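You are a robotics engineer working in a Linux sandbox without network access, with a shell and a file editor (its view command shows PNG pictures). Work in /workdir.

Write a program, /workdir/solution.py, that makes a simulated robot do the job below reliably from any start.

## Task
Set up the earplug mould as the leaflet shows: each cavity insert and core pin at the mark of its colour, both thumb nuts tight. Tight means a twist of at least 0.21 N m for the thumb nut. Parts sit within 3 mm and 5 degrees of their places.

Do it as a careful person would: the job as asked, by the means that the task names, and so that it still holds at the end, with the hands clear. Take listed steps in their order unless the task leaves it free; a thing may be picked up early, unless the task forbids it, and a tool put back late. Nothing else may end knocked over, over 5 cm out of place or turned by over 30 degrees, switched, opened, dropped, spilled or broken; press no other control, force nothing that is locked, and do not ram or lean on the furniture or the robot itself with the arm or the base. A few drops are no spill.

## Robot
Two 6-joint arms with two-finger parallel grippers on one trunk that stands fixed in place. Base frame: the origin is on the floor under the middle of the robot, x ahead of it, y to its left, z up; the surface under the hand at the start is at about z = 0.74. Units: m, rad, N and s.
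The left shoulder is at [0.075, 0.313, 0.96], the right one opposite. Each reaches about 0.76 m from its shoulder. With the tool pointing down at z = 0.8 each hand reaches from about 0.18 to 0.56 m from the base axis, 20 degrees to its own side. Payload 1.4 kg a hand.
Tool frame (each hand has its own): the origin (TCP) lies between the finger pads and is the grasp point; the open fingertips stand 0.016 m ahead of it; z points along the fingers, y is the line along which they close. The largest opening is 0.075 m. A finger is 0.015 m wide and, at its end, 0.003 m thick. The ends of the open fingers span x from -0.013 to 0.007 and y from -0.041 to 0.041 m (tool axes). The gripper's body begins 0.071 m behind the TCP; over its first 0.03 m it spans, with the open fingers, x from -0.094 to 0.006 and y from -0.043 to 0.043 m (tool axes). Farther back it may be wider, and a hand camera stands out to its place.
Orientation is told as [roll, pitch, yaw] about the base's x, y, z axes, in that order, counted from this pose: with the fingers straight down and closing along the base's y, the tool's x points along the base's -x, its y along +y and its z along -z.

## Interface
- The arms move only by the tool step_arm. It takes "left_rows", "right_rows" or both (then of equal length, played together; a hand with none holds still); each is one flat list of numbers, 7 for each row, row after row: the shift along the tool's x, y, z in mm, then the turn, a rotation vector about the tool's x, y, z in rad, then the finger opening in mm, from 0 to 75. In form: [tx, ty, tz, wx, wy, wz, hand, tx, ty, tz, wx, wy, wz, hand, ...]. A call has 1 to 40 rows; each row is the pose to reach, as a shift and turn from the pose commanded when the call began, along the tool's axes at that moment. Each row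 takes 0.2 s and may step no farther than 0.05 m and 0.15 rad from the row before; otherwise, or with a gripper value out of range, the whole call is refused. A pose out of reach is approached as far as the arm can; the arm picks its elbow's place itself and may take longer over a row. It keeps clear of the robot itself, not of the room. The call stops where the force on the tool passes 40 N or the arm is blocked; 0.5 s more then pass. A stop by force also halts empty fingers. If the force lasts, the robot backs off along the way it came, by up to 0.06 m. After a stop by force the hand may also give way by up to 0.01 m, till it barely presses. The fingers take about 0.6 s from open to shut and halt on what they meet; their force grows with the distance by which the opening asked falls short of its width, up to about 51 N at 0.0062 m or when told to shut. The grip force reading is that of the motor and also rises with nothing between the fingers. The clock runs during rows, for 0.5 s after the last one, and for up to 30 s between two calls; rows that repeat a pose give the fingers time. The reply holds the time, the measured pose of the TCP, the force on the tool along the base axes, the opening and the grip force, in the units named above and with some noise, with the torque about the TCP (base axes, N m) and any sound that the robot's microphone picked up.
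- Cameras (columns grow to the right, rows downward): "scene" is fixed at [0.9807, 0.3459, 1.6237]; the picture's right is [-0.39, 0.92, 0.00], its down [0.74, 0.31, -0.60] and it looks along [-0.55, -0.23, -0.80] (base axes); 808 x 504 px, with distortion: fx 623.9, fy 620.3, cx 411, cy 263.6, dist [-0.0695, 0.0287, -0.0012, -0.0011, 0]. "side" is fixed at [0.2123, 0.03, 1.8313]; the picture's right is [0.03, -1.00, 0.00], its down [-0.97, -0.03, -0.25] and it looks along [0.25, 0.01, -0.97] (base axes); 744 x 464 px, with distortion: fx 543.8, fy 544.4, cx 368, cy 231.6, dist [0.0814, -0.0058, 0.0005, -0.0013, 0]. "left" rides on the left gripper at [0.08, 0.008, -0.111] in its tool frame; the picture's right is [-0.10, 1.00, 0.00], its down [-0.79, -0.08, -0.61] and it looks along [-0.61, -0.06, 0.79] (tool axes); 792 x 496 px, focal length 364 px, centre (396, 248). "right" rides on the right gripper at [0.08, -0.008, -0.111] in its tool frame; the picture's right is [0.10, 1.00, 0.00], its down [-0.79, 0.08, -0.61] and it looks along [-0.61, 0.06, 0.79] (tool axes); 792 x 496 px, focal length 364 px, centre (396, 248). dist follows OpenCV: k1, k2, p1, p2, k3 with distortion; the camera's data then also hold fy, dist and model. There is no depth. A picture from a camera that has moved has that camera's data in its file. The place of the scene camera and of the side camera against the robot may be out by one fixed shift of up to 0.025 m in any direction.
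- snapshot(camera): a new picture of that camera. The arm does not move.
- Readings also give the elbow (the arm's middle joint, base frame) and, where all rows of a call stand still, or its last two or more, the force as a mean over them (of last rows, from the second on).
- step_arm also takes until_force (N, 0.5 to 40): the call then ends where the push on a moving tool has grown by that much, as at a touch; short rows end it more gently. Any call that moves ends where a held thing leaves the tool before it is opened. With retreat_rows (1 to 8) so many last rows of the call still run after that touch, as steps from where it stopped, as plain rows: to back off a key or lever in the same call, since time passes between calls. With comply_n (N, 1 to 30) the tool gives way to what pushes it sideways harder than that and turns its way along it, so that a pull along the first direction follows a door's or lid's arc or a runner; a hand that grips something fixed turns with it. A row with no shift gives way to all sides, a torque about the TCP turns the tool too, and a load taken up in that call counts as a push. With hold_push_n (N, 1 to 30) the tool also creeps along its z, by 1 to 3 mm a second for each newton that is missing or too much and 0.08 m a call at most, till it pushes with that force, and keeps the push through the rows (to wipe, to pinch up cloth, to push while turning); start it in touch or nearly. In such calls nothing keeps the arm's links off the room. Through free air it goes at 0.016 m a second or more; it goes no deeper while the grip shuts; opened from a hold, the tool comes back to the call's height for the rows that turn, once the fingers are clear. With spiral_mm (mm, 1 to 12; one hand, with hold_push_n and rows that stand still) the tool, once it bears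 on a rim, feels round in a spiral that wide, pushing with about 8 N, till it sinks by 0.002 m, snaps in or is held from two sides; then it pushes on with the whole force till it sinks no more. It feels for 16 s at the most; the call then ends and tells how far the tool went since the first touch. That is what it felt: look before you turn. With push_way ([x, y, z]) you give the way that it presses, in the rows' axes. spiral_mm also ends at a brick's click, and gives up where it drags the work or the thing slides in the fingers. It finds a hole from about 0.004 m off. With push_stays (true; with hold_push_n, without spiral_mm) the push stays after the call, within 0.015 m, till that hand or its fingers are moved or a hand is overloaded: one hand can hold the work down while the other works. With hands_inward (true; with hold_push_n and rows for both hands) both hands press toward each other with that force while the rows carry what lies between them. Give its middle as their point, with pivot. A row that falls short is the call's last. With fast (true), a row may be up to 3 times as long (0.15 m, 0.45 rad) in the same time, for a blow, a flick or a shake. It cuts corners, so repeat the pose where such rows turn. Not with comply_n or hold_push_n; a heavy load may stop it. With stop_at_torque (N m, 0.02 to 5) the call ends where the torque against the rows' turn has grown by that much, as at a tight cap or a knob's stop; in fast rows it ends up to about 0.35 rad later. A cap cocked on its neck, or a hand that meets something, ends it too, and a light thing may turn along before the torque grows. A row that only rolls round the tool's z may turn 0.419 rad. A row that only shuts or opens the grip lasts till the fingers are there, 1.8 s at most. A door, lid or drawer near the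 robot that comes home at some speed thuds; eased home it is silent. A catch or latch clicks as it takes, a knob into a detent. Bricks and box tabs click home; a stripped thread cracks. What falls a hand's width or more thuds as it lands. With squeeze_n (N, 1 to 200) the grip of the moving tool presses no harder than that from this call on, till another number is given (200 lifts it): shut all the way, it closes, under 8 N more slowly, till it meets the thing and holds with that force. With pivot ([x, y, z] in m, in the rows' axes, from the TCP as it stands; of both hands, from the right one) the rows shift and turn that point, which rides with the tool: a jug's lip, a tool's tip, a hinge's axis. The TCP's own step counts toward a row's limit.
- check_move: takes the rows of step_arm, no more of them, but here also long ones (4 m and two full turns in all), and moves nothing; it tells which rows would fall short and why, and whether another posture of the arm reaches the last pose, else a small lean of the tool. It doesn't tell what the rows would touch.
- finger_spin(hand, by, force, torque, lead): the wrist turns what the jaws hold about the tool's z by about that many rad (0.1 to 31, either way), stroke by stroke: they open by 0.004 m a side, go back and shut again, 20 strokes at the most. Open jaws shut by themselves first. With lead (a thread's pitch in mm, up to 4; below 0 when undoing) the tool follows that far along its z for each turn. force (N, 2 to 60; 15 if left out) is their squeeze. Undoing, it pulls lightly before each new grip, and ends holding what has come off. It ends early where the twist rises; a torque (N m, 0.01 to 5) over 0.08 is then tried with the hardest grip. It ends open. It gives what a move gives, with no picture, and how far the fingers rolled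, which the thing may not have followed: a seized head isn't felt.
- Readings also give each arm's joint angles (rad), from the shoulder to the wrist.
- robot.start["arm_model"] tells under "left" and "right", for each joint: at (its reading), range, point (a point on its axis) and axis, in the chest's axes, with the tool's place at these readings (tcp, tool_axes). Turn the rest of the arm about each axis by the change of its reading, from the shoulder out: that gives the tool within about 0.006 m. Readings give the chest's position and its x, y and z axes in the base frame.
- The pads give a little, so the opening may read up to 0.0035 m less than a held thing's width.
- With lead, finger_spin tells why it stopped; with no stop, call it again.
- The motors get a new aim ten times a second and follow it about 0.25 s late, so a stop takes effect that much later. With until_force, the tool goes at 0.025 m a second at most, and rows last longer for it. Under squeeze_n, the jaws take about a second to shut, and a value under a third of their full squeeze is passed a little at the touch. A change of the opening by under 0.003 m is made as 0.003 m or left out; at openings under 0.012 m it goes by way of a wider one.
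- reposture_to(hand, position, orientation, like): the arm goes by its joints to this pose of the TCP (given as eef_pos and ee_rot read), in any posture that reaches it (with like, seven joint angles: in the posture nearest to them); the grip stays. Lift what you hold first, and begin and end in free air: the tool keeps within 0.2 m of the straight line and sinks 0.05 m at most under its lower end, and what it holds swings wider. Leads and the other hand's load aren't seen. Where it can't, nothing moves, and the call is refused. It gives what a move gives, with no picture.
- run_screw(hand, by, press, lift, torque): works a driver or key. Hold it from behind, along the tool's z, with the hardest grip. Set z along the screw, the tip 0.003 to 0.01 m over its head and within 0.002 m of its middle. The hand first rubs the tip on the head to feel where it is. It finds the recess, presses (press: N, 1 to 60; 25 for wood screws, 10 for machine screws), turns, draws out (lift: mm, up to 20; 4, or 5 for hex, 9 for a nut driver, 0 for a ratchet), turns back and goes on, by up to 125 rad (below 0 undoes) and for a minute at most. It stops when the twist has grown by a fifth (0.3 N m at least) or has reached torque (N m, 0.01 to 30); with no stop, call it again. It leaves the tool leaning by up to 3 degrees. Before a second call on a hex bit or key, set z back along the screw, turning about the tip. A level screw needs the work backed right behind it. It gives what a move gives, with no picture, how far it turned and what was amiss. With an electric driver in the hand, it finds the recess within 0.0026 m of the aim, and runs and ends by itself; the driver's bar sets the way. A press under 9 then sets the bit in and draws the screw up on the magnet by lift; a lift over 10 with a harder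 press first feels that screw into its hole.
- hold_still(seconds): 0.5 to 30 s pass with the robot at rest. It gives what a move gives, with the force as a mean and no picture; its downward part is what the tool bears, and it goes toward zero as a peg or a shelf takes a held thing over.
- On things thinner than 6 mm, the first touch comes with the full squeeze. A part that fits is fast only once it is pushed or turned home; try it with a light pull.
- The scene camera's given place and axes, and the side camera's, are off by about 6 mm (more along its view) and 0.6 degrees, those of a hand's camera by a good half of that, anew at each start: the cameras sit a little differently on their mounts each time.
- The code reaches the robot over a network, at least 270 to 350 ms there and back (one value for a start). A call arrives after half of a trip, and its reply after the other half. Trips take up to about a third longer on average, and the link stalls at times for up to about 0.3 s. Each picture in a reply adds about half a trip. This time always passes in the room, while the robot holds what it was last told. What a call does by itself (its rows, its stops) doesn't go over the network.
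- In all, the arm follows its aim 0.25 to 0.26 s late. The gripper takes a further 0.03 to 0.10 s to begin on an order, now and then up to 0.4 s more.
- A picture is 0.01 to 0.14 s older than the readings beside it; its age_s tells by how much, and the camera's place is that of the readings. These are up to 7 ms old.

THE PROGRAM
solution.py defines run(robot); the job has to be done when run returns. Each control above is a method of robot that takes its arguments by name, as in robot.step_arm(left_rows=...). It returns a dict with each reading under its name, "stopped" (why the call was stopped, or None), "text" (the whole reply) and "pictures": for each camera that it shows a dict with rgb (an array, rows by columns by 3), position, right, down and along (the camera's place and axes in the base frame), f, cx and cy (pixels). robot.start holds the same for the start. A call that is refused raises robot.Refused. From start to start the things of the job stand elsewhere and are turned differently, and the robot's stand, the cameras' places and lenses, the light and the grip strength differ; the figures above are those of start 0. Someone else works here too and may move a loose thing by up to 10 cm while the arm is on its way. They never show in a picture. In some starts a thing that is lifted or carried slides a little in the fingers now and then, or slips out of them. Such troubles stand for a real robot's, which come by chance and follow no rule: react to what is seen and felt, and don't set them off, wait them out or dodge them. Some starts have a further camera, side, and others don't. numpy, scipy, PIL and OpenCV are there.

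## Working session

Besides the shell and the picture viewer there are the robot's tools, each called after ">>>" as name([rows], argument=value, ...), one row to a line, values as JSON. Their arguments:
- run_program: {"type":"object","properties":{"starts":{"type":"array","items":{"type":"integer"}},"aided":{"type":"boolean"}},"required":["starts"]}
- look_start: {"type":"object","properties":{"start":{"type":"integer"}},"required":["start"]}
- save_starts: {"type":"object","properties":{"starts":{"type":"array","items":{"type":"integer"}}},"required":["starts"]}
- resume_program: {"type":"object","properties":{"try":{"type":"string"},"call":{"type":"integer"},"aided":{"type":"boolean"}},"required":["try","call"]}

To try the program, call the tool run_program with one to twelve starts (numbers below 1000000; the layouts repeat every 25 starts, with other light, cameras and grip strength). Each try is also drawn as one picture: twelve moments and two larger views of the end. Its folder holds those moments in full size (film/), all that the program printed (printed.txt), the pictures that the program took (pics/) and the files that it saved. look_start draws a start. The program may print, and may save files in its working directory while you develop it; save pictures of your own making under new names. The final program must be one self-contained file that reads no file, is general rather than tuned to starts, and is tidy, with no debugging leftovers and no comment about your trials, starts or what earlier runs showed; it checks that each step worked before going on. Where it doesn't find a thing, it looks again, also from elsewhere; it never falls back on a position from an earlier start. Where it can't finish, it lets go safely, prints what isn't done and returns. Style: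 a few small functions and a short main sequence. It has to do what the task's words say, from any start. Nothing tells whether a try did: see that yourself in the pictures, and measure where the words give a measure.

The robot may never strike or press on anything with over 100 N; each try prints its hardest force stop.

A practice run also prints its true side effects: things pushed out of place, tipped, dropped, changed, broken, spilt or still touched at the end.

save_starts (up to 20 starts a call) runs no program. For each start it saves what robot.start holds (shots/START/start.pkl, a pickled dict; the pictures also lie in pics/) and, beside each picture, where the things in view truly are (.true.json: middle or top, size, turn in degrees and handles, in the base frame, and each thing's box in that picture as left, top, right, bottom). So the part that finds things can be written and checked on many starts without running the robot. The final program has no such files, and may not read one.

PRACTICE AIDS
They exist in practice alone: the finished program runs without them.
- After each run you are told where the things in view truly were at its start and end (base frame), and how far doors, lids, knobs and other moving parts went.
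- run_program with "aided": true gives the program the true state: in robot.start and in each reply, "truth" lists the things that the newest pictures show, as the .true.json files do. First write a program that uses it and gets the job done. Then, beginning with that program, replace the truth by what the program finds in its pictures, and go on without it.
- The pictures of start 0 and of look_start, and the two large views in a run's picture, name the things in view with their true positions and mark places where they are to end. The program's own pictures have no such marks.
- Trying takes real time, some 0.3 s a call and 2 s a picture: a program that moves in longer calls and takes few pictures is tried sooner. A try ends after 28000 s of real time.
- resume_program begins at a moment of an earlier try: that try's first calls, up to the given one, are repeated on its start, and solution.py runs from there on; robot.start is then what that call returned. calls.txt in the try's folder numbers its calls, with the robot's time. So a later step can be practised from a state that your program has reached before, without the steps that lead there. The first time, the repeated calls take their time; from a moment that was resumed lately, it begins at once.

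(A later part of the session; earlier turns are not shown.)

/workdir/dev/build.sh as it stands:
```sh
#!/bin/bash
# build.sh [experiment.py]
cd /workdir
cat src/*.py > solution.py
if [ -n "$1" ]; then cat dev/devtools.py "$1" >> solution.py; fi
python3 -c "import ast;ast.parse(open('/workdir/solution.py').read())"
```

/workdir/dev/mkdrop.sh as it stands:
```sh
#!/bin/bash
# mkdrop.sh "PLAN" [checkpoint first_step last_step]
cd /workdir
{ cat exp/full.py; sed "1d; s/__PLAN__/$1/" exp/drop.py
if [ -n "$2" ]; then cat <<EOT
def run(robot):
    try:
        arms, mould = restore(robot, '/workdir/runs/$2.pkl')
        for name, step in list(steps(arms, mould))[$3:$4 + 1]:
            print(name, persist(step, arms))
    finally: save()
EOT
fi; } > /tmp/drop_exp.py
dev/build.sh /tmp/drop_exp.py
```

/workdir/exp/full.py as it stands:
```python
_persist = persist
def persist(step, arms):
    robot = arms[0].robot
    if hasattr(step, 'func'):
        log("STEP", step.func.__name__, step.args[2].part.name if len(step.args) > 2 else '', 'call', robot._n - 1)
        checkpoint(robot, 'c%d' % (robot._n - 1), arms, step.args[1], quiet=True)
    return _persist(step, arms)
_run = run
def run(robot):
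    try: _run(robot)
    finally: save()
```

```bash
cd /workdir; cat src/f_tow.py src/g_parts.py
```

```text
# ---------------------------------------------------------------- drawing the bolster within reach

FRONT, ASIDE = 0.3, -0.06  # where on the bench both arms get at all of the mould
TRAIL = 0.18  # the bolster pivots so far behind the stud that is pulled
COLLAR = 0.005


def stretch(arms, T):
    """How far the arms must stretch to a bolster at T, as a share of what they can do with upright tools."""
    def farthest(arm, points):
        return norm((apply(T, points) - arm.points[0])[:, :2], axis=1).max()

    return max(farthest(arms[0], [X * x for x in ROW.values()]) / 0.54, farthest(arms[1], STUDS) / 0.462)


def trail(T, stud, goal):
    """The poses that the bolster passes as one stud is pulled straight to a goal."""
    start = apply(T, stud)
    pivot, poses = start - np.sign(stud[0]) * T[:3, 0] * TRAIL, []
    for place in np.linspace(start, [*goal, start[2]], int(norm(goal - start[:2]) / 0.008) + 2):
        pivot = place + unit(pivot - place) * TRAIL
        R = rot(heading((place - pivot) * stud[0]) * Z)
        poses.append(pose(R, place - R @ stud))
    return poses


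def next_tow(T):
    """The stud to pull and its goal; the bolster is brought out and turned in stages, to keep it off the trays."""
    near, far = sorted(STUDS, key=lambda stud: apply(T, stud)[0])
    front, back = apply(T, near), apply(T, far)
    angle = heading(back - front)
    if front[0] > FRONT + 0.04:
        return near, np.array([FRONT - 0.01, T[1, 3]])
    if abs(angle) < 20 * DEG:
        return near, np.array([FRONT - 0.01, back[1] - 0.09])
    if abs(angle) < 55 * DEG:
        return far, (front + norm(back - front) * level(np.copysign(72 * DEG, angle)))[:2]
    way = np.sign(ASIDE - T[1, 3])
    return max(STUDS, key=lambda stud: way * apply(T, stud)[1]), np.array([FRONT, ASIDE + way * 0.088])


def on_collar(T, stud, turn, lean):
    """The tool pose that holds a stud's collar, turned against the bolster by turn."""
    R = facing(heading(T[:3, 0]) + turn, lean * DEG)
    return pose(R, apply(T, stud) + Z * COLLAR - R[:, 2] * TIP)


def plan_tow(arms, poses, stud):
    start = apply(poses[0], stud)
    arms = sorted(arms, key=lambda arm: norm(start - arm.points[0]))
    for lean, arm, aside in itertools.product(range(5, 45, 5), arms, (0, 25, -25, 50, -50, 75, -75)):
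        outward = unit((start - arm.points[0]) * [1, 1, 0])
        turn = heading(outward) + aside * DEG - heading(poses[0][:3, 0])
        tools = [on_collar(T, stud, turn, lean) for T in [poses[-1], *poses[::4]]]
        if all(arm.reaches(shifted(T, 0.02 * outward), 0.06) and arm.reaches(T) for T in tools):
            return arm, turn, lean
    raise Mishap("the bolster is out of reach")


def pull(arm, mould, tools):
    """Draw the bolster through these tool poses with as much force as it needs, taking some of its weight."""
    force, grasp = 6 * unit((tools[-1] - tools[0])[:3, 3]), inv(arm.T) @ mould.T
    stages = [tools[first:first + 4] for first in range(1, len(tools), 4)]
    for index, stage in enumerate(stages + [tools[-1:]] * 6):
        arm.follow([arm.solve(T, arm.q, loose=True) for T in stage], force + 7 * Z, free=False, rest=1)
        mould.T = mould.levelled(arm.T @ grasp)
        behind = (stage[-1] - arm.T)[:3, 3] * [1, 1, 0]
        force = force + 130 * behind
        log("  tow", force, behind * 1000, (stage[-1] - arm.T)[2, 3] * 1000)
        if norm(behind) > 0.06 or norm(force) > 25 or (index >= len(stages) - 1 and behind @ unit(force) < 0.012):
            break


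def tow(arms, mould, stud, goal):
    """Pull the bolster, which the second arm has just seen, over the bench by the collar of one stud."""
    arm, turn, lean = plan_tow(arms, trail(mould.T, stud, goal), stud)
    if arm is not arms[1]:
        make_way(arms, arm)
        mould.overview(arm)
    planned = mould.T
    arm.gap = 0.042
    arm.travel(shifted(on_collar(mould.T, stud, turn, lean), Z * 0.055))
    if mould.track(arm.look()) and norm(offset(mould.T, planned)[:3]) < 0.01:
        tools = [on_collar(T, stud, turn, lean) for T in trail(mould.T, stud, goal)]
        arm.settle(tools[0], 1.5 * MM)
        arm.grip(0)
        log('collar', arm.opening)
        if abs(arm.opening - 0.02) < 0.004:
            for watcher in arms:
                watcher.watched = None
            pull(arm, mould, tools)
        arm.let_go(0.042, 0.05)


def bring_near(arms, mould):
    for _ in range(8):
        make_way(arms, arms[1])
        mould.overview(arms[1])
        if stretch(arms, mould.T) < 1:
            return
        tow(arms, mould, *next_tow(mould.T))
    raise Mishap("the bolster could not be drawn within reach")


# ---------------------------------------------------------------- taking up the round parts

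SLACK = 2.5 * MM
TURNS = np.array([0, 25, -25, 50, -50, 70, -70, 90, -90]) * DEG
# Points on a finger and on the underside of the hand, in tool axes.
FINGER_SKIN = np.array([(x, y, z) for z, back, front, thick in ((16, -5, 5, 3.6), (6, -13, 6, 4.5), (-4, -22, 7, 5.5),
                                                                (-14, -30, 8, 7), (-30, -40, 10, 16))
                        for x in np.linspace(back, front, 6) for y in (0, thick)]) * MM
HAND_SKIN = np.array([(x, y, z) for x, z in ((-60, -60), (-94, -71), (-94, -101), (70, -85), (97, -98), (111, -116))
                      for y in np.linspace(-40, 40, 5)]) * MM


class Seat:
    """Where a part goes on the mould's uppermost plate.

    Counted up from that place, the part is a close fit from the height entry down, and the hand leaves it
    at the height rest. The fingers lean by lean degrees or more, so that the camera sees past them.
    """

    def __init__(self, part, place, entry, lean=0, rest=0.0):
        self.part, self.place, self.entry, self.lean, self.rest = part, np.array(place), entry, lean, rest
        self.tries = 0


def slant(grasp):
    """How far the fingers lean forward when the part that they hold so stands upright."""
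    return np.arctan2(-grasp[0, 2], -grasp[2, 2])


def clearance(T, gap, posts):
    """How near the hand comes to the bench or to upright cylinders (x, y, top, radius)."""
    fingers = [apply(T, (FINGER_SKIN + Y * gap / 2) * [1, side, 1]) for side in (-1, 1)]
    hand = apply(T, HAND_SKIN)
    points, posts = np.vstack(fingers + [hand])[:, None], np.array(posts)
    apart = np.maximum(norm(points[..., :2] - posts[:, :2], axis=2) - posts[:, 3], points[..., 2] - posts[:, 2])
    return min(apart.min(), hand[:, 2].min() - TABLE - 0.016)


def roomiest(arm, tools, gap, posts, rise, rank=lambda T: 0):
    """The first of these tool poses that is in reach and has room for the hand; None if none is in reach."""
    def order(T):
        room = clearance(T, gap, posts)
        return room < 0, rank(T) * (room >= 0), -min(room, 5 * MM)

    for T in sorted(tools, key=order):
        if arm.reaches(shifted(T, 0.012 * level(arm.bearing(T[:3, 3]))), rise) and arm.reaches(T):
            return T
    return None


def neighbours(picture, mould, point=None):
    """Upright cylinders that cover the mould and all coloured things but the one at point."""
    spots = [picture.on_level(blob.mean(axis=0), TABLE + 0.026) for c in HUES for blob in picture.blobs(c, 40)]
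    if point is not None:
        own = picture.on_level(picture.project(point), TABLE + 0.026)
        spots = [spot for spot in spots if norm(spot - own) > 0.014]
    return [np.r_[spot[:2], TABLE + 0.042, 0.012] for spot in spots] + mould.posts()


def pinching(part, T, R):
    """The tool pose, turned nearly by R, that pinches a part at pose T square to its axis."""
    R = swing(R[:, 1], R[:, 1] - T[:3, 2] * (T[:3, 2] @ R[:, 1])) @ R
    tip = apply(T, part.pinch) + R[:, 2] * 0.004
    return pose(R, tip + Z * max(part.lowest(T) + 0.004 - tip[2], 0) - R[:, 2] * TIP)


def least_slant(arm, mould, seat):
    """How far the fingers must lean to get to a seat."""
    tip = apply(mould.T, seat.place + seat.part.pinch - Z * 0.004)
    T = pointing(arm, tip + 0.015 * level(arm.bearing(tip)), seat.lean, rise=0.07)
    if T is None:
        raise Mishap(f"the place of the {seat.part.name} is out of reach")
    return angle_between(T[:3, 2], -Z)


def plan_grip(arm, mould, seat, T, posts):
    """The tool pose for taking up a part at T that comes nearest to suiting its seat; None if it is out of reach."""
    part, outward, least = seat.part, arm.bearing(T[:3, 3]), least_slant(arm, mould, seat)

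    def unhandy(tool):
        held = slant(inv(tool) @ T)
        return round(max(max(least, 25 * DEG * (T[0, 3] > 0.52)) - held, held - 42 * DEG, 0) / (5 * DEG))

    axes = [facing(outward + turn, lean * DEG) for turn in np.roll(TURNS, 2 - 2 * seat.tries)
            for lean in sorted(range(-45, 46, 5), key=abs)]
    tools = [pinching(part, T, R) for R in axes if abs(R[:, 1] @ T[:3, 2]) < 0.35]
    tool = roomiest(arm, tools, part.width + 0.014, posts, 0.055, unhandy)
    if tool is not None: log("  plan", part.name, T[:3, 3] * 1000, T[:3, 2], 'clear', round(clearance(tool, part.width + 0.014, posts) * 1000, 1), 'turn', round(wrap(heading(-tool[:3, 0]) - outward) / DEG), 'slant', round(slant(inv(tool) @ T) / DEG), tool[:3, 2])
    return tool


def loose_parts(picture, mould, part, likely=np.eye(3)):
    """The poses of such parts on the bench or on top of the mould, but for those that have been fitted."""
    picture = picture.without([apply(mould.T, part.body + place) for other, place in mould.fitted if other is part])
    return find_rounds(picture, part, likely, [(TABLE + 0.004, on_bench), (mould.z, mould.lies_under)])


def hover(arm, mould, seat, T, picture):
    """Go over a part that a picture shows at T and look again; gives its pose and a grip, or None."""
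    part, posts = seat.part, []
    for _ in range(3):
        posts = [post for post in posts if norm(post[:2] - T[:2, 3]) > 0.03]
        posts += neighbours(picture, mould, apply(T, part.middle))
        tool = plan_grip(arm, mould, seat, T, posts)
        if tool is None:
            break
        arm.gap = part.width + 0.014
        arm.travel(shifted(tool, Z * 0.045))
        picture, planned = arm.look(), T
        found = loose_parts(picture, mould, part, T[:3, :3])
        if not found:
            break
        T = min(found, key=lambda seen: norm(offset(seen, planned)[:3]))
        if norm(offset(T, planned)[:3]) < 0.02 and angle_between(T[:3, 2], planned[:3, 2]) < 10 * DEG:
            return T, tool
    return None


def take_up(arm, part, T, tool):
    """Close in on a part from above, looking on the way, and lift it."""
    R = tool[:3, :3]
    for height, doubt in (0.033, 9 * MM), (0.016, 3 * MM), (0, 0.4 * MM):
        arm.move(shifted(pinching(part, T, R), Z * height), 0.005)
        picture = arm.look()
        fit = fit_round(picture, part.loose(T), T, by_sight(picture, T, doubt, 0.5 * DEG))
        log("  near", part.name, fit.T[:3, 3] * 1000, fit.T[:3, 2], round(fit.share(), 2))
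        if fit.share() < 0.45:
            raise Mishap(f"the {part.name} is not between the fingers")
        T = fit.T
    if norm(offset(arm.T, pinching(part, T, R))[:3]) > 1.5 * MM:
        arm.settle(pinching(part, T, R), 1.2 * MM)
    arm.pinch(part)
    grasp = inv(arm.T) @ T
    axis, pinch = unit(grasp[:3, 2] * [1, 0, 1]), apply(grasp, part.pinch) * [1, 0, 1]
    arm.held, arm.grasp = part, pose(swing(Z, axis), pinch - axis * part.pinch[2])
    arm.move(shifted(arm.T, Z * 0.04), 0.004)
    look_holding(arm, doubt=2 * MM)


def take_seen(arm, mould, seat, picture):
    """Take up a part that a picture shows; False if it shows none within reach."""
    for T in loose_parts(picture, mould, seat.part):
        plan = hover(arm, mould, seat, T, picture)
        if plan:
            take_up(arm, seat.part, *plan)
            return True
    return False


def fetch(arms, mould, seat):
    """Search the bench for a part and take it up."""
    for arm in arms:
        make_way(arms, arm)
        if any(take_seen(arm, mould, seat, picture) for picture in views(arm)):
            return
    raise Mishap(f"the {seat.part.name} is not to be seen within reach")


def put_down(arm, mould):
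    """Set the held part on the bare bench, as upright as the hand can, or else with its top away from the middle."""
    part, lean = arm.held, slant(arm.grasp)
    arm.travel(pose(facing(0), (0.27, 0.34 * arm.sign, 0.93)))
    posts, tools = neighbours(look_holding(arm), mould, apply(arm.T @ arm.grasp, part.middle)), []
    for share, x, y in itertools.product((1, 0.8, 0.6, 0), (0.3, 0.27), (0.33, 0.39, 0.27)):
        T = pose(facing(np.copysign(np.pi / 2, lean) * arm.sign, share * np.clip(lean, -45 * DEG, 45 * DEG)))
        tools.append(shifted(T, [x, y * arm.sign, TABLE - min(part.lowest(T @ arm.grasp), T[2, 2] * TIP - 0.004)]))
    tool = roomiest(arm, tools, min(part.width + 0.014, OPEN), posts, 0.05)
    if tool is None:
        raise Mishap(f"there is no place to put the {part.name} down")
    log("  put down", tool[:3, 3] * 1000, tool[:3, 2], (tool @ arm.grasp)[:3, 2])
    arm.travel(shifted(tool, Z * 0.03))
    arm.move(shifted(tool, -Z * MM), 0.003)
    arm.let_go(min(part.width + 0.014, OPEN), 0.05)


# ---------------------------------------------------------------- setting them in

def look_holding(arm, depth=-1.0, doubt=0.4 * MM):
    """A picture, from which the held part's place between the fingers is renewed."""
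    picture, expected, part = arm.look(), arm.T @ arm.grasp, arm.held.sunk(depth)
    pinch = trusted(np.array([9, 0.5, 9]) * MM, np.array([0.5, 12, 0.5]) * DEG, arm.T[:3, :3])
    fit = fit_edges(picture, part, expected, pinch + by_sight(picture, expected, doubt, 0.5 * DEG), (3, 2, 2))
    for turn in (0.5 * DEG, 12 * DEG):
        if fit.share() < 0.78:
            trust = pinch + by_sight(picture, expected, 4 * MM, turn)
            start = None if part is LID else fit_patch(picture, part, expected, trust, (16, 8, 5, 3)).T
            slid = fit_edges(picture, part, expected, trust, (12, 8, 5, 3, 2) if part is LID else (3, 2, 2), start)
            log("   loose", round(fit.share(), 2), round(slid.share(), 2))
            fit = slid if slid.share() > fit.share() + 0.15 else fit
    log("   held", offset(inv(arm.T) @ fit.T, arm.grasp) * U6, round(fit.share(), 2))
    picture.hide([apply(fit.T, arm.held.body)])
    arm.grasp = inv(arm.T) @ fit.T
    return picture


def over_seat(arm, mould, place, R=None):
    """The tool pose, nearly turned by R, that stands the held part at a place of the mould."""
    R = mould.T[:3, :3] @ arm.grasp[:3, :3].T if R is None else swing(R @ arm.grasp[:3, 2], mould.T[:3, 2]) @ R
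    return pose(R, apply(mould.T, place) - R @ arm.grasp[:3, 3])


def standing(arm, mould, place):
    """Where the held part's foot is, counted from a place of the mould."""
    return apply(inv(mould.T) @ arm.T, arm.grasp[:3, 3]) - place


def watch(arm, mould, place):
    """Look at the held part and the mould; gives where the part stands against its place."""
    if not mould.track(look_holding(arm, -standing(arm, mould, np.zeros(3))[2])):
        log("lost track")
    log("  at", standing(arm, mould, place) * 1000)
    return standing(arm, mould, place)


def in_view(arm, mould, T):
    """How many of the mould's edge points the camera would see past the fingers at T."""
    eye = T @ arm.mount
    rays = apply(inv(eye) @ mould.T, mould.plate.edges(apply(inv(mould.T), eye[:3, 3]))[0][:, :3])
    x, y = rays[:, 0] / rays[:, 2], rays[:, 1] / rays[:, 2]
    return np.sum((y > -0.65) & (y < np.abs(x) - 0.2))


def approach(arm, mould, place, height):
    """Bring the held part to a height over its place; gives the tool's axes for that."""
    outward = arm.bearing(apply(mould.T, place))
    tools = [over_seat(arm, mould, place, facing(outward + turn * DEG, slant(arm.grasp))) for turn in range(-100, 101, 10)]
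    tools.sort(key=lambda T: abs(wrap(heading(-T[:3, 0]) - outward)) * 20 - min(in_view(arm, mould, T), 130))
    T = roomiest(arm, tools, arm.held.width + 0.007, mould.posts(), height + 0.03)
    if T is None:
        raise Mishap(f"the place of the {arm.held.name} is out of reach")
    R = T[:3, :3]
    log("  place", 'clear', clearance(T, arm.held.width + 0.007, mould.posts()), 'turn', wrap(heading(-R[:, 0]) - outward) / DEG, 'view', in_view(arm, mould, T), 'slant', slant(arm.grasp) / DEG)
    aloft = over_seat(arm, mould, place * [0.5, 0.5, 1] + Z * (height + 0.045), R)
    arm.travel(shifted(aloft, 0.025 * level(heading(-R[:, 0]))))
    if not mould.see(arm, look_holding(arm)):
        mould.overview(arm)
    arm.travel(over_seat(arm, mould, place + Z * height, R), 0.85)
    return R


def touch_down(arm, mould, mouth, R):
    """Stand the held part on the mouth of its hole."""
    for height in (7 * MM, 3 * MM):
        arm.move(over_seat(arm, mould, mouth + Z * height, R), 0.003)
        watch(arm, mould, mouth)
    arm.trim(over_seat(arm, mould, mouth, R), arm.grasp[:3, 3])
    arm.dip(max(standing(arm, mould, mouth)[2], 0) + 6 * MM)
    watch(arm, mould, mouth)
    log("  touch", standing(arm, mould, mouth)[2] * 1000)


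def seek(arm, mould, mouth, spread):
    """Slide the held part about on the rim of its hole; True once it has dropped in."""
    effort = 1.5
    for count in range(10):
        at = standing(arm, mould, mouth)
        log("   seek", at * 1000, round(effort, 1))
        if at[2] < -4 * MM or norm(at[:2]) > 3.5 * MM:
            break
        goal = level(2.4 * count) * spread * count ** 0.5
        way = unit((goal - at) * [1, 1, 0])
        shove = mould.T[:3, :3] @ way * effort
        arm.bear(shifted(arm.T, -Z * 2 * MM), [shove * share - Z * 2.5 for share in (0.4, 0.7, 0.85, 1, 1)])
        short = (goal - standing(arm, mould, mouth)) @ way + 0.5 * MM
        effort = np.clip(effort + 300 * np.clip(short, -2 * MM, 2 * MM), 0.5, 4)
    return standing(arm, mould, mouth)[2] < -4 * MM


def work_down(arm, mould, place, R):
    """Press the held part down its close fit, swaying it so that it does not bind; True once it is home."""
    home = over_seat(arm, mould, place - Z * 2 * MM, R)
    arm.follow(arm.path(home, 0.002) or [arm.q], free=False)
    for count in range(10):
        before = standing(arm, mould, place)[2]
        sway = level(1.1 * count) * min(3 + count, 6)
        arm.bear(home, [sway * np.sin(turn * np.pi / 4) - Z * min(2 + count, 7) for turn in range(1, 9)])
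        height = standing(arm, mould, place)[2]
        log("   down", before * 1000, height * 1000)
        if height < 3.5 * MM and before - height < 0.4 * MM:
            return True
    return False


def is_home(arm, mould, place):
    """Whether the held part is seen to stand upright at its place."""
    at = watch(arm, mould, place)
    return norm(at[:2]) < 4 * MM and at[2] < 4 * MM and angle_between((arm.T @ arm.grasp)[:3, 2], Z) < 9 * DEG


def set_in(arm, mould, seat):
    """Lower the held part into its seat."""
    mouth, rest = seat.place + Z * seat.entry, seat.place + Z * seat.rest
    R = approach(arm, mould, rest, seat.entry - seat.rest + 0.02)
    for attempt in range(4):
        watch(arm, mould, rest)
        touch_down(arm, mould, mouth, R)
        if (seek(arm, mould, mouth, (0.4 + 0.15 * attempt) * MM) and work_down(arm, mould, rest, R)
                and is_home(arm, mould, rest)):
            return
        arm.move(shifted(arm.T, Z * (0.015 - standing(arm, mould, mouth)[2])), 0.003)
    raise Mishap(f"the {seat.part.name} does not go in")


def sight_in(arm, mould, seat, heights):
    """The height over its place at which a part fits a new picture best, and how well, from 0 to 2."""
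    picture, part = arm.look(), seat.part
    column = np.vstack([part.body + seat.place, part.body + seat.place + Z * seat.entry])
    mould.track(picture.without([apply(mould.T, column)]))
    trust, sights = trusted(np.array([0.35, 0.35, 2.5]) * MM, 0.8 * DEG), []
    for place in seat.place + np.outer(heights, Z):
        fit = fit_edges(picture, part.sunk(-place[2]), mould.T @ pose(p=place), trust, (4, 3, 2, 2))
        at = apply(inv(mould.T), fit.T[:3, 3]) - seat.place
        sights.append((at[2], (fit.share() + picture.tinted(part, fit.T)) * (norm(at[:2]) < 2 * MM)))
    log(" seated", np.array(max(sights, key=lambda sight: sight[1])) * [1000, 1])
    return max(sights, key=lambda sight: sight[1])


def height_seen(arm, mould, seat):
    """How high over its place a part is seen to stand in its seat; None if it is not in it."""
    height, score = sight_in(arm, mould, seat, np.arange(0, seat.entry + 3 * MM, 2.5 * MM))
    return height if score > 1.35 else None


def check_seated(arm, mould, seat, rest):
    height = height_seen(arm, mould, seat)
    if height is None or height > rest + SLACK:
        raise Mishap(f"the {seat.part.name} is not down in its place")
    return height


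def left_in(arms, mould, seat):
    """How high an earlier try has left a part in its seat; None if it is not in it."""
    seat.tries += 1
    if seat.tries == 1 or holder(arms):
        return None
    make_way(arms, arms[0])
    mould.visit(arms[0], 0.12)
    mould.visit(arms[0], 0.075, TURNS[seat.tries - 2], seat.place * [1, 1, 0])
    return height_seen(arms[0], mould, seat)


def holder(arms):
    return next((arm for arm in arms if arm.held), None)


def take_anew(arms, mould, seat):
    arm = holder(arms)
    put_down(arm, mould)
    if not take_seen(arm, mould, seat, arm.look()):
        fetch(arms, mould, seat)


def handy_hold(arms, mould, seat):
    """The arm that holds a part so that it can go to its seat; if need be it is put down and taken anew."""
    if not holder(arms):
        fetch(arms, mould, seat)
    elif seat.tries % 3 == 0:
        take_anew(arms, mould, seat)
    for _ in range(4):
        arm = holder(arms)
        if least_slant(arm, mould, seat) - 12 * DEG < slant(arm.grasp) < 57 * DEG:
            return arm
        take_anew(arms, mould, seat)
    raise Mishap(f"the {seat.part.name} cannot be taken the right way up")


def seat_part(arms, mould, seat):
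    """Get a round part into its seat, from wherever it is; gives the height at which it stands there."""
    height, arm, part = left_in(arms, mould, seat), arms[0], seat.part
    if height is not None:
        if height < seat.rest + SLACK:
            return height
        T = mould.T @ pose(p=seat.place + Z * height)
        tool = plan_grip(arm, mould, seat, T, mould.posts())
        if tool is None:
            raise Mishap(f"the {part.name} sticks out of reach")
        arm.gap = part.width + 0.014
        arm.travel(shifted(tool, Z * 0.045))
        take_up(arm, part, T, tool)
    arm = handy_hold(arms, mould, seat)
    set_in(arm, mould, seat)
    arm.let_go(part.width + 0.007, 0.04)
    return check_seated(arm, mould, seat, seat.rest)


def fit_part(arms, mould, seat):
    seat_part(arms, mould, seat)
    mould.add(seat.part, seat.place)
```

```bash
cd /workdir; cat src/h_lid.py src/i_nuts.py src/z_main.py; cat dev/devtools.py; cat exp/drop.py exp/rdrop.py
```

```text
# ---------------------------------------------------------------- the lid

def find_lid(arm):
    """The pose of the lid, on the rails of its tray or lower down."""
    for picture in views(arm):
        fit = find_plate(picture, LID, TABLE + 0.024)
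        if fit and on_bench(fit.T[:3, 3]):
            return fit.T
    raise Mishap("the lid is not to be seen")


def lid_hold(arm, mould, lid):
    """The tool's pose against the lid, across its middle, with which the arm can take it and lay it on the mould."""
    outward = arm.bearing(lid[:3, 3])
    for roll, lean, turn in itertools.product(range(0, 24, 3), (0, 10, -10, 20), (0, np.pi)):
        R = facing(turn, lean * DEG, np.sign(np.sin(outward - heading(lid[:3, 0]) - turn)) * roll * DEG)
        hold = pose(R, -Z * min(0.015 - 0.0003 * roll, max(lid[2, 3] - TABLE - 0.004, 0.007)) - R[:, 2] * TIP)
        if (arm.reaches(shifted(lid @ hold, 0.008 * level(outward)), 0.04) and arm.reaches(lid @ hold)
                and arm.reaches(mould.T @ pose(p=LID_SEAT) @ hold, 0.06)):
            return hold
    raise Mishap("the lid is out of reach")


def free_lid(arms, mould):
    """The pose of the loose lid; if it has fallen too near the bolster for a finger, the bolster is drawn aside."""
    arm = arms[0]
    for _ in range(3):
        make_way(arms, arm)
        mould.visit(arm, 0.11)
        lid = find_lid(arm)
        at = apply(inv(mould.T), lid[:3, 3])
        if abs(at[1]) < 0.04 or clearance(lid @ lid_hold(arm, mould, lid), OPEN, mould.posts()) > 2 * MM:
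            break
        stud = STUDS[int(at[0] > 0)]
        tow(arms[::-1], mould, stud, apply(mould.T, stud - Y * np.copysign(0.045, at[1]))[:2])
    return lid


def take_lid(arm, mould, lid):
    hold, arm.gap = lid_hold(arm, mould, lid), OPEN
    log("lid", lid[:3, 3] * 1000, heading(lid[:3, 0]) / DEG, lid[:3, 2], rotvec(hold[:3, :3] @ DOWN) / DEG)
    arm.travel(shifted(lid @ hold, Z * 0.04))
    fit = find_plate(arm.look(), LID, lid[2, 3], lid)
    if fit is None or norm(offset(fit.T, lid)[:3]) > 0.02:
        raise Mishap("the lid is no longer where it was")
    log("  near lid", fit.T[:3, 3] * 1000, fit.T[:3, 2], round(fit.share(), 2))
    arm.move(shifted(fit.T @ hold, Z * 0.017), 0.005)
    fit = fit_edges(arm.look(), LID, fit.T, fit.trust, (5, 3, 2, 2))
    log("  near lid", fit.T[:3, 3] * 1000, fit.T[:3, 2], round(fit.share(), 2))
    arm.settle(fit.T @ hold, 1.5 * MM)
    arm.pinch(LID)
    arm.held, arm.grasp, arm.load = LID, inv(arm.T) @ fit.T, 2.9
    look_holding(arm)
    arm.move(shifted(arm.T, Z * 0.035), 0.004)
    look_holding(arm)


def lay_lid(arm, mould, seat):
    arm.travel(over_seat(arm, mould, seat.place + [0, 0.07, 0.06]))
    if not mould.see(arm, look_holding(arm)):
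        mould.overview(arm)
    mouth = seat.place + Z * seat.entry
    for _ in range(4):
        arm.move(over_seat(arm, mould, mouth + [0, 0.045, 0.012]), 0.005)
        watch(arm, mould, seat.place)
        arm.move(over_seat(arm, mould, mouth + Z * 0.005), 0.003)
        arm.trim(over_seat(arm, mould, mouth), arm.grasp[:3, 3], 0.088)
        arm.dip(max(standing(arm, mould, mouth)[2], 0) + 8 * MM)
        if seek(arm, mould, mouth, 0.5 * MM) and work_down(arm, mould, seat.place, None):
            arm.let_go(OPEN, 0.05)
            return check_seated(arm, mould, seat, 0)
        arm.move(shifted(arm.T, Z * (0.012 - standing(arm, mould, mouth)[2])), 0.003)
    raise Mishap("the lid does not go down over the studs")


def fit_lid(arms, mould, seat):
    height, arm = left_in(arms, mould, seat), arms[0]
    if height is None and not arm.held:
        take_lid(arm, mould, free_lid(arms, mould))
    elif height is not None and height > SLACK:
        take_lid(arm, mould, mould.T @ pose(p=seat.place + Z * height))
    if arm.held:
        lay_lid(arm, mould, seat)
    mould.cover()


# ---------------------------------------------------------------- the thumb nuts

PITCH = 1.25 * MM
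STROKE = 1.6
TWIST = 0.42  # N m at the wrist, which reads up to 0.1 N m more than the nut gets
WIND_UP = 0.085


def on_nut(arm, nut, yaw):
    """The upright tool pose that has a nut's knurl in the middle of the pads."""
    R = facing(arm.bearing(nut) + yaw)
    return pose(R, nut + Z * (0.004 + TIP) + R[:, 0] * 0.003)


def turning(arm, nut, yaw):
    """Joint angles that turn the tool about a nut to a yaw."""
    start, path = wrap(heading(-arm.T[:3, 0]) - arm.bearing(nut)), [arm.q]
    for turn in np.linspace(start, yaw, int(abs(yaw - start) / 0.13) + 2)[1:]:
        path.append(arm.solve(on_nut(arm, nut, turn), path[-1], loose=True))
    return path[1:]


def stroke(arm, nut):
    """Turn a nut on by half a turn with a light grip; False if it resists on the way."""
    arm.pinch(NUT, 25)
    for yaw in np.linspace(STROKE, -STROKE, 9)[1:]:
        aims = arm.aims(turning(arm, nut, yaw))[0]
        arm.send(aims + aims[-1:])
        twist = (aims[-1][5] - arm.q[5] - arm.lag[1, 5]) * STIFFNESS[5]
        log("   twist", round(twist, 2), round(arm.opening * 1000, 1))
        if twist > 0.22:
            return False
    return True


def tighten(arm):
    """Lean on the nut with the hardest grip; True once it has borne the twist, False if it runs on."""
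    arm.relax()
    arm.pinch(NUT)
    borne = []
    for _ in range(10):
        before = arm.q[5]
        arm.send([arm.resting() + WIND_UP * np.eye(6)[5]] * 3)
        twist = arm.reply[arm.side + "_wrist_torque"][2]
        log("   tighten", round((arm.q[5] - before) * 1000, 1), twist)
        borne = borne + [twist] if twist > TWIST and arm.q[5] - before < WIND_UP / 4 else []
        if len(borne) == 3:
            print(f"thumb nut tight: the wrist reads {np.mean(borne):.2f} N m")
            return True
        if twist < 0.15:
            break
    return False


def screw_down(arm, mould, seat, height):
    """Run a nut that stands at a height on its stud down to the lid, and tighten it."""
    arm.gap = 0.044
    arm.travel(shifted(on_nut(arm, apply(mould.T, seat.place), STROKE), Z * 0.035))
    for _ in range(24):
        height += np.clip(sight_in(arm, mould, seat, [height])[0] - height, -0.7 * MM, 0.7 * MM)
        nut = apply(mould.T, seat.place + Z * height)
        miss = norm(offset(on_nut(arm, nut, STROKE), arm.T)[:3])
        if miss > 1.5 * MM:
            arm.settle(on_nut(arm, nut, STROKE), MM, 2)
        if miss > 0.01:
            continue
        if (not stroke(arm, nut) or height < MM) and tighten(arm):
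            arm.let_go(0.044, 0.04)
            return check_seated(arm, mould, seat, 0)
        arm.relax()
        arm.grip(0.044)
        arm.follow(turning(arm, nut, STROKE), free=False, rest=2)
        height = max(height - PITCH / 2, 0)
    raise Mishap("the thumb nut does not come tight")


def fit_nut(arms, mould, seat):
    height = seat_part(arms, mould, seat)
    make_way(arms, arms[0])
    screw_down(arms[0], mould, seat, height)
    mould.add(NUT, seat.place)


# ---------------------------------------------------------------- the job

def steps(arms, mould):
    """The steps of the leaflet, in its order; the first arm that a step is given takes the lead in it."""
    left, right = arms, arms[::-1]
    yield "finding the bolster with the right hand", partial(calibrate, right, mould)
    yield "finding the bolster with the left hand", partial(calibrate, left, mould)
    yield "bolster", partial(bring_near, left, mould)
    for c, part in INSERTS.items():
        yield part.name, partial(fit_part, left, mould, Seat(part, (ROW[c], -0.002, -0.012), 0.012, lean=10))
    yield "lid", partial(fit_lid, right, mould, Seat(LID, LID_SEAT, 0.024))
    for number, stud in zip(("first", "second"), STUDS):
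        yield number + " thumb nut", partial(fit_nut, right, mould, Seat(NUT, stud * X, 0.014, rest=0.007))
    for c, part in PINS.items():
        yield part.name, partial(fit_part, left, mould, Seat(part, (ROW[c], -0.006, -0.022), 0.021, lean=25))
    yield "nozzle", partial(fit_part, right, mould, Seat(NOZZLE, (0, 0.017, -0.0088), 0.0088, lean=25))


def persist(step, arms):
    """Do a step, and after a mishap try it again."""
    for _ in range(6):
        try:
            step()
            return True
        except Mishap as mishap:
            print("trouble:", mishap)
            log("TROUBLE", mishap)
            for arm in arms:
                arm.recover()
    return False


def run(robot):
    arms, mould = [Arm(robot, side) for side in ("left", "right")], Mould()
    work = list(steps(arms, mould))
    while work and persist(work[0][1], arms):
        work.pop(0)
    for arm in arms:
        persist(lambda: arm.held and put_down(arm, mould), arms)
        persist(arm.park, arms)
    print("not done: " + ", ".join(name for name, _ in work) if work else "the mould is set up")


# ---- development only
import pickle, time
np.set_printoptions(precision=2, suppress=True, linewidth=170)
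U6 = np.r_[[1000] * 3, [57.3] * 3]
SHOTS, MOVES, LOG = [], [], []
def log(*a):
    LOG.append(f"[{len(SHOTS) - 1}] " + " ".join(str(x) for x in a))
_look = Arm.look
def look_logged(self):
    p = _look(self)
    p.info = dict(side=self.side, T=self.T, camera=p.camera, opening=self.opening, time=self.reply["time"], q=self.q, n=len(SHOTS),
                  call=self.robot._n - 1, grasp=self.grasp, held=getattr(self.held, 'name', None), mould=None if not MOULD else (MOULD[0].T, MOULD[0].plate.__dict__, MOULD[0].trust))
    SHOTS.append(p.info)
    return p
Arm.look = look_logged
MOULD = []
_minit = Mould.__init__
def minit(self):
    _minit(self); MOULD[:] = [self]
Mould.__init__ = minit
_follow = Arm.follow
def follow_logged(self, path, force=(0, 0, 0), free=True, **k):
    before, lag = self.q.copy(), self.lag.copy()
    aims, way = self.aims(path, force)
    _follow(self, path, force, free, **k)
    MOVES.append(dict(side=self.side, before=before, path=np.array(path), aim=aims[-1], way=way, q=self.q.copy(), free=free, force=force, lag=lag,
                      motor=np.array(self.reply[self.side + "_joint angles"])[JOINTS], levers=self.levers(self.q), held=getattr(self.held, 'name', None)))
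Arm.follow = follow_logged
def save():
    pickle.dump(SHOTS, open('shots.pkl', 'wb')); pickle.dump(MOVES, open('moves.pkl', 'wb')); open('log.txt', 'w').write("\n".join(LOG) + "\n")
def checkpoint(robot, name, arms, mould, quiet=False):
    state = dict(arms=[{k: getattr(v, 'name', v) if k in ('held',) else v for k, v in a.__dict__.items() if k not in ('robot', 'watched')} for a in arms],
                 mould={k: v.__dict__ if k == 'plate' else [(p.name, x) for p, x in v] if k == 'fitted' else v for k, v in mould.__dict__.items()})
    pickle.dump(state, open(name + '.pkl', 'wb'))
    if not quiet: print('CHECKPOINT', name, 'call', robot._n - 1)
def restore(robot, path):
    st = pickle.load(open(path, 'rb')); named = {p.name: p for p in [*INSERTS.values(), *PINS.values(), NUT, NOZZLE, LID, BOLSTER]}
    arms = []
    for d in st['arms']:
        a = Arm.__new__(Arm); a.__dict__.update(d); a.robot, a.watched, a.held = robot, None, named.get(d['held']); arms.append(a)
    for a in arms: a.__dict__.setdefault('stray', np.zeros(3))
    m = Mould(); m.__dict__.update(st['mould']); m.fitted = [(named[p], x) for p, x in m.fitted]; m.plate = Plate.__new__(Plate); m.plate.__dict__.update(st['mould']['plate'])
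    return arms, m
exec(open('/workdir/exp/full.py').read())
# deliberate drops, to practise the recovery: the fingers open for a moment during a carry
PLAN = __PLAN__
_follow2 = Arm.follow
STATE = dict(count={}, done=set())
def follow_drop(self, path, force=(0, 0, 0), free=True, **k):
    name = getattr(self.held, 'name', None)
    if name in PLAN and name not in STATE['done']:
        n = STATE['count'][name] = STATE['count'].get(name, -1) + 1
        if n == int(PLAN[name]):
            STATE['done'].add(name)
            cut = max(1, int(len(path) * (PLAN[name] % 1)))
            _follow2(self, path[:cut], force, False, rest=0)
            log("DROP", name, self.T[:3, 3] * 1000)
            self.grip(OPEN); self.grip(0)
            raise Mishap("dropped on purpose")
    return _follow2(self, path, force, free, **k)
Arm.follow = follow_drop
exec(open('/workdir/exp/full.py').read())
import random
random.seed(0)
_follow2 = Arm.follow
STATE = dict(count={}, done=set(), plan=None)
def follow_drop(self, path, force=(0, 0, 0), free=True, **k):
    name = getattr(self.held, 'name', None)
    if STATE['plan'] is None:
        r = random.Random(int(abs(self.robot.start['left_eef_pos'][0]) * 1e4) + SEED)
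        STATE['plan'] = {n: r.uniform(0.6, 2.7) for n in NAMES}
        print(STATE['plan'])
    PLAN = STATE['plan']
    if name in PLAN and name not in STATE['done']:
        n = STATE['count'][name] = STATE['count'].get(name, -1) + 1
        if n == int(PLAN[name]):
            STATE['done'].add(name)
            cut = max(1, int(len(path) * (PLAN[name] % 1)))
            _follow2(self, path[:cut], force, False, rest=0)
            log("DROP", name, self.T[:3, 3] * 1000)
            self.grip(OPEN); self.grip(0)
            raise Mishap("dropped on purpose")
    return _follow2(self, path, force, free, **k)
Arm.follow = follow_drop
```

```bash
cd /workdir; ls runs | tail -20; ls runs/049_start59/*.pkl; dev/mkdrop.sh "{}" 049_start59/c599 9 9; tail -12 solution.py
```

```text
046_start46
046_start54
046_start67
047_start44
048_start47
048_start48
048_start49
048_start50
048_start51
048_start52
048_start53
048_start55
048_start56
048_start57
049_start58
049_start59
049_start60
049_start61
050_start60
051_start60
runs/049_start59/c0.pkl
runs/049_start59/c12.pkl
runs/049_start59/c125.pkl
runs/049_start59/c185.pkl
runs/049_start59/c25.pkl
runs/049_start59/c252.pkl
runs/049_start59/c284.pkl
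runs/049_start59/c343.pkl
runs/049_start59/c599.pkl
runs/049_start59/c93.pkl
runs/049_start59/moves.pkl
runs/049_start59/shots.pkl
            _follow2(self, path[:cut], force, False, rest=0)
            log("DROP", name, self.T[:3, 3] * 1000)
            self.grip(OPEN); self.grip(0)
            raise Mishap("dropped on purpose")
    return _follow2(self, path, force, free, **k)
Arm.follow = follow_drop
def run(robot):
    try:
        arms, mould = restore(robot, '/workdir/runs/049_start59/c599.pkl')
        for name, step in list(steps(arms, mould))[9:9 + 1]:
            print(name, persist(step, arms))
    finally: save()
```

```bash
cd /workdir; grep -n "STEP\|DROP\|TROUBLE" runs/049_start59/log.txt | tail -24
```

```text
14:[13] STEP bring_near  call 25
48:[24] STEP fit_part green insert call 93
63:[31] DROP green insert [ 314.43 -116.89  851.31]
64:[31] TROUBLE dropped on purpose
70:[34] STEP fit_part blue insert call 125
84:[39] DROP blue insert [459.52 341.2  801.95]
85:[39] TROUBLE dropped on purpose
126:[55] STEP fit_part red insert call 185
140:[60] DROP red insert [456.36 197.08 805.79]
141:[60] TROUBLE dropped on purpose
191:[76] STEP fit_part purple insert call 252
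228:[89] STEP fit_lid lid call 284
235:[94] DROP lid [ 558.04 -228.58  779.65]
236:[94] TROUBLE dropped on purpose
266:[106] STEP fit_nut thumb nut call 343
279:[113] DROP thumb nut [322.49 -97.52 896.24]
280:[113] TROUBLE dropped on purpose
465:[144] STEP fit_nut thumb nut call 599
523:[164] TROUBLE the thumb nut is not down in its place
549:[178] TROUBLE the right arm fell short
574:[189] TROUBLE the right arm stopped in row 3 (right hand): the force on the tool passed its limit at 40 N (the readings are from after the stop); the commanded pose is now the measured one
623:[211] TROUBLE the thumb nut is not to be seen within reach
713:[236] TROUBLE the thumb nut is not down in its place
800:[259] TROUBLE the thumb nut is not down in its place
```

>>> resume_program(try="049_start59", call=599)

```text
start 59: the program ran to its end; ended at 2200 s after 448 calls; force stops 0; side effects: none; picture: runs/052_start59/film.png
truly, at the start (base frame, m): mould bolster middle [0.488, 0.033, 0.773], turned 48.0 degrees; cavity insert middle [0.449, 0.243, 0.758], turned -92.0 degrees; core pin middle [0.569, 0.223, 0.764], turned -92.0 degrees; cavity insert middle [0.453, 0.339, 0.758], turned -92.0 degrees; core pin middle [0.524, 0.225, 0.764], turned -92.0 degrees; cavity insert middle [0.448, 0.195, 0.758], turned -92.0 degrees; core pin middle [0.571, 0.303, 0.764], turned -92.0 degrees; cavity insert middle [0.451, 0.291, 0.758], turned -92.0 degrees; core pin middle [0.526, 0.305, 0.764], turned -92.0 degrees; mould lid plate middle [0.558, -0.229, 0.761], turned -98.0 degrees; filling nozzle middle [0.459, -0.214, 0.76], turned -99.0 degrees; thumb nut middle [0.468, -0.155, 0.752], turned -99.0 degrees; thumb nut middle [0.439, -0.332, 0.75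], turned 150.0 degrees; plate tray middle [0.509, -0.221, 0.748], turned -99.0 degrees; insert tray middle [0.505, 0.265, 0.754], turned -92.0 degrees
truly, at the end (base frame, m): mould bolster middle [0.305, -0.063, 0.773], turned 88.0 degrees; cavity insert middle [0.305, -0.111, 0.768], turned -54.0 degrees; core pin middle [0.569, 0.223, 0.764], turned -92.0 degrees; cavity insert middle [0.307, -0.08, 0.768], turned -150.0 degrees; core pin middle [0.524, 0.225, 0.764], turned -92.0 degrees; cavity insert middle [0.309, -0.048, 0.768], turned -145.0 degrees; core pin middle [0.571, 0.303, 0.764], turned -92.0 degrees; cavity insert middle [0.31, -0.016, 0.768], turned -162.0 degrees; core pin middle [0.527, 0.305, 0.764], turned -92.0 degrees; mould lid plate middle [0.302, -0.064, 0.787], turned 87.0 degrees; filling nozzle middle [0.459, -0.214, 0.76], turned -99.0 degrees; thumb nut middle [0.305, 0.025, 0.8], turned -61.0 degrees; thumb nut middle [0.298, -0.151, 0.8], turned -174.0 degrees; insert tray middle [0.505, 0.265, 0.754], turned -92.0 degrees; plate tray middle [0.509, -0.221, 0.748], turned -99.0 degrees
trouble: the thumb nut is not to be seen within reach
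trouble: the thumb nut is not to be seen within reach
trouble: the fingers missed the thumb nut
thumb nut tight: the wrist reads 0.51 N m
second thumb nut True
```

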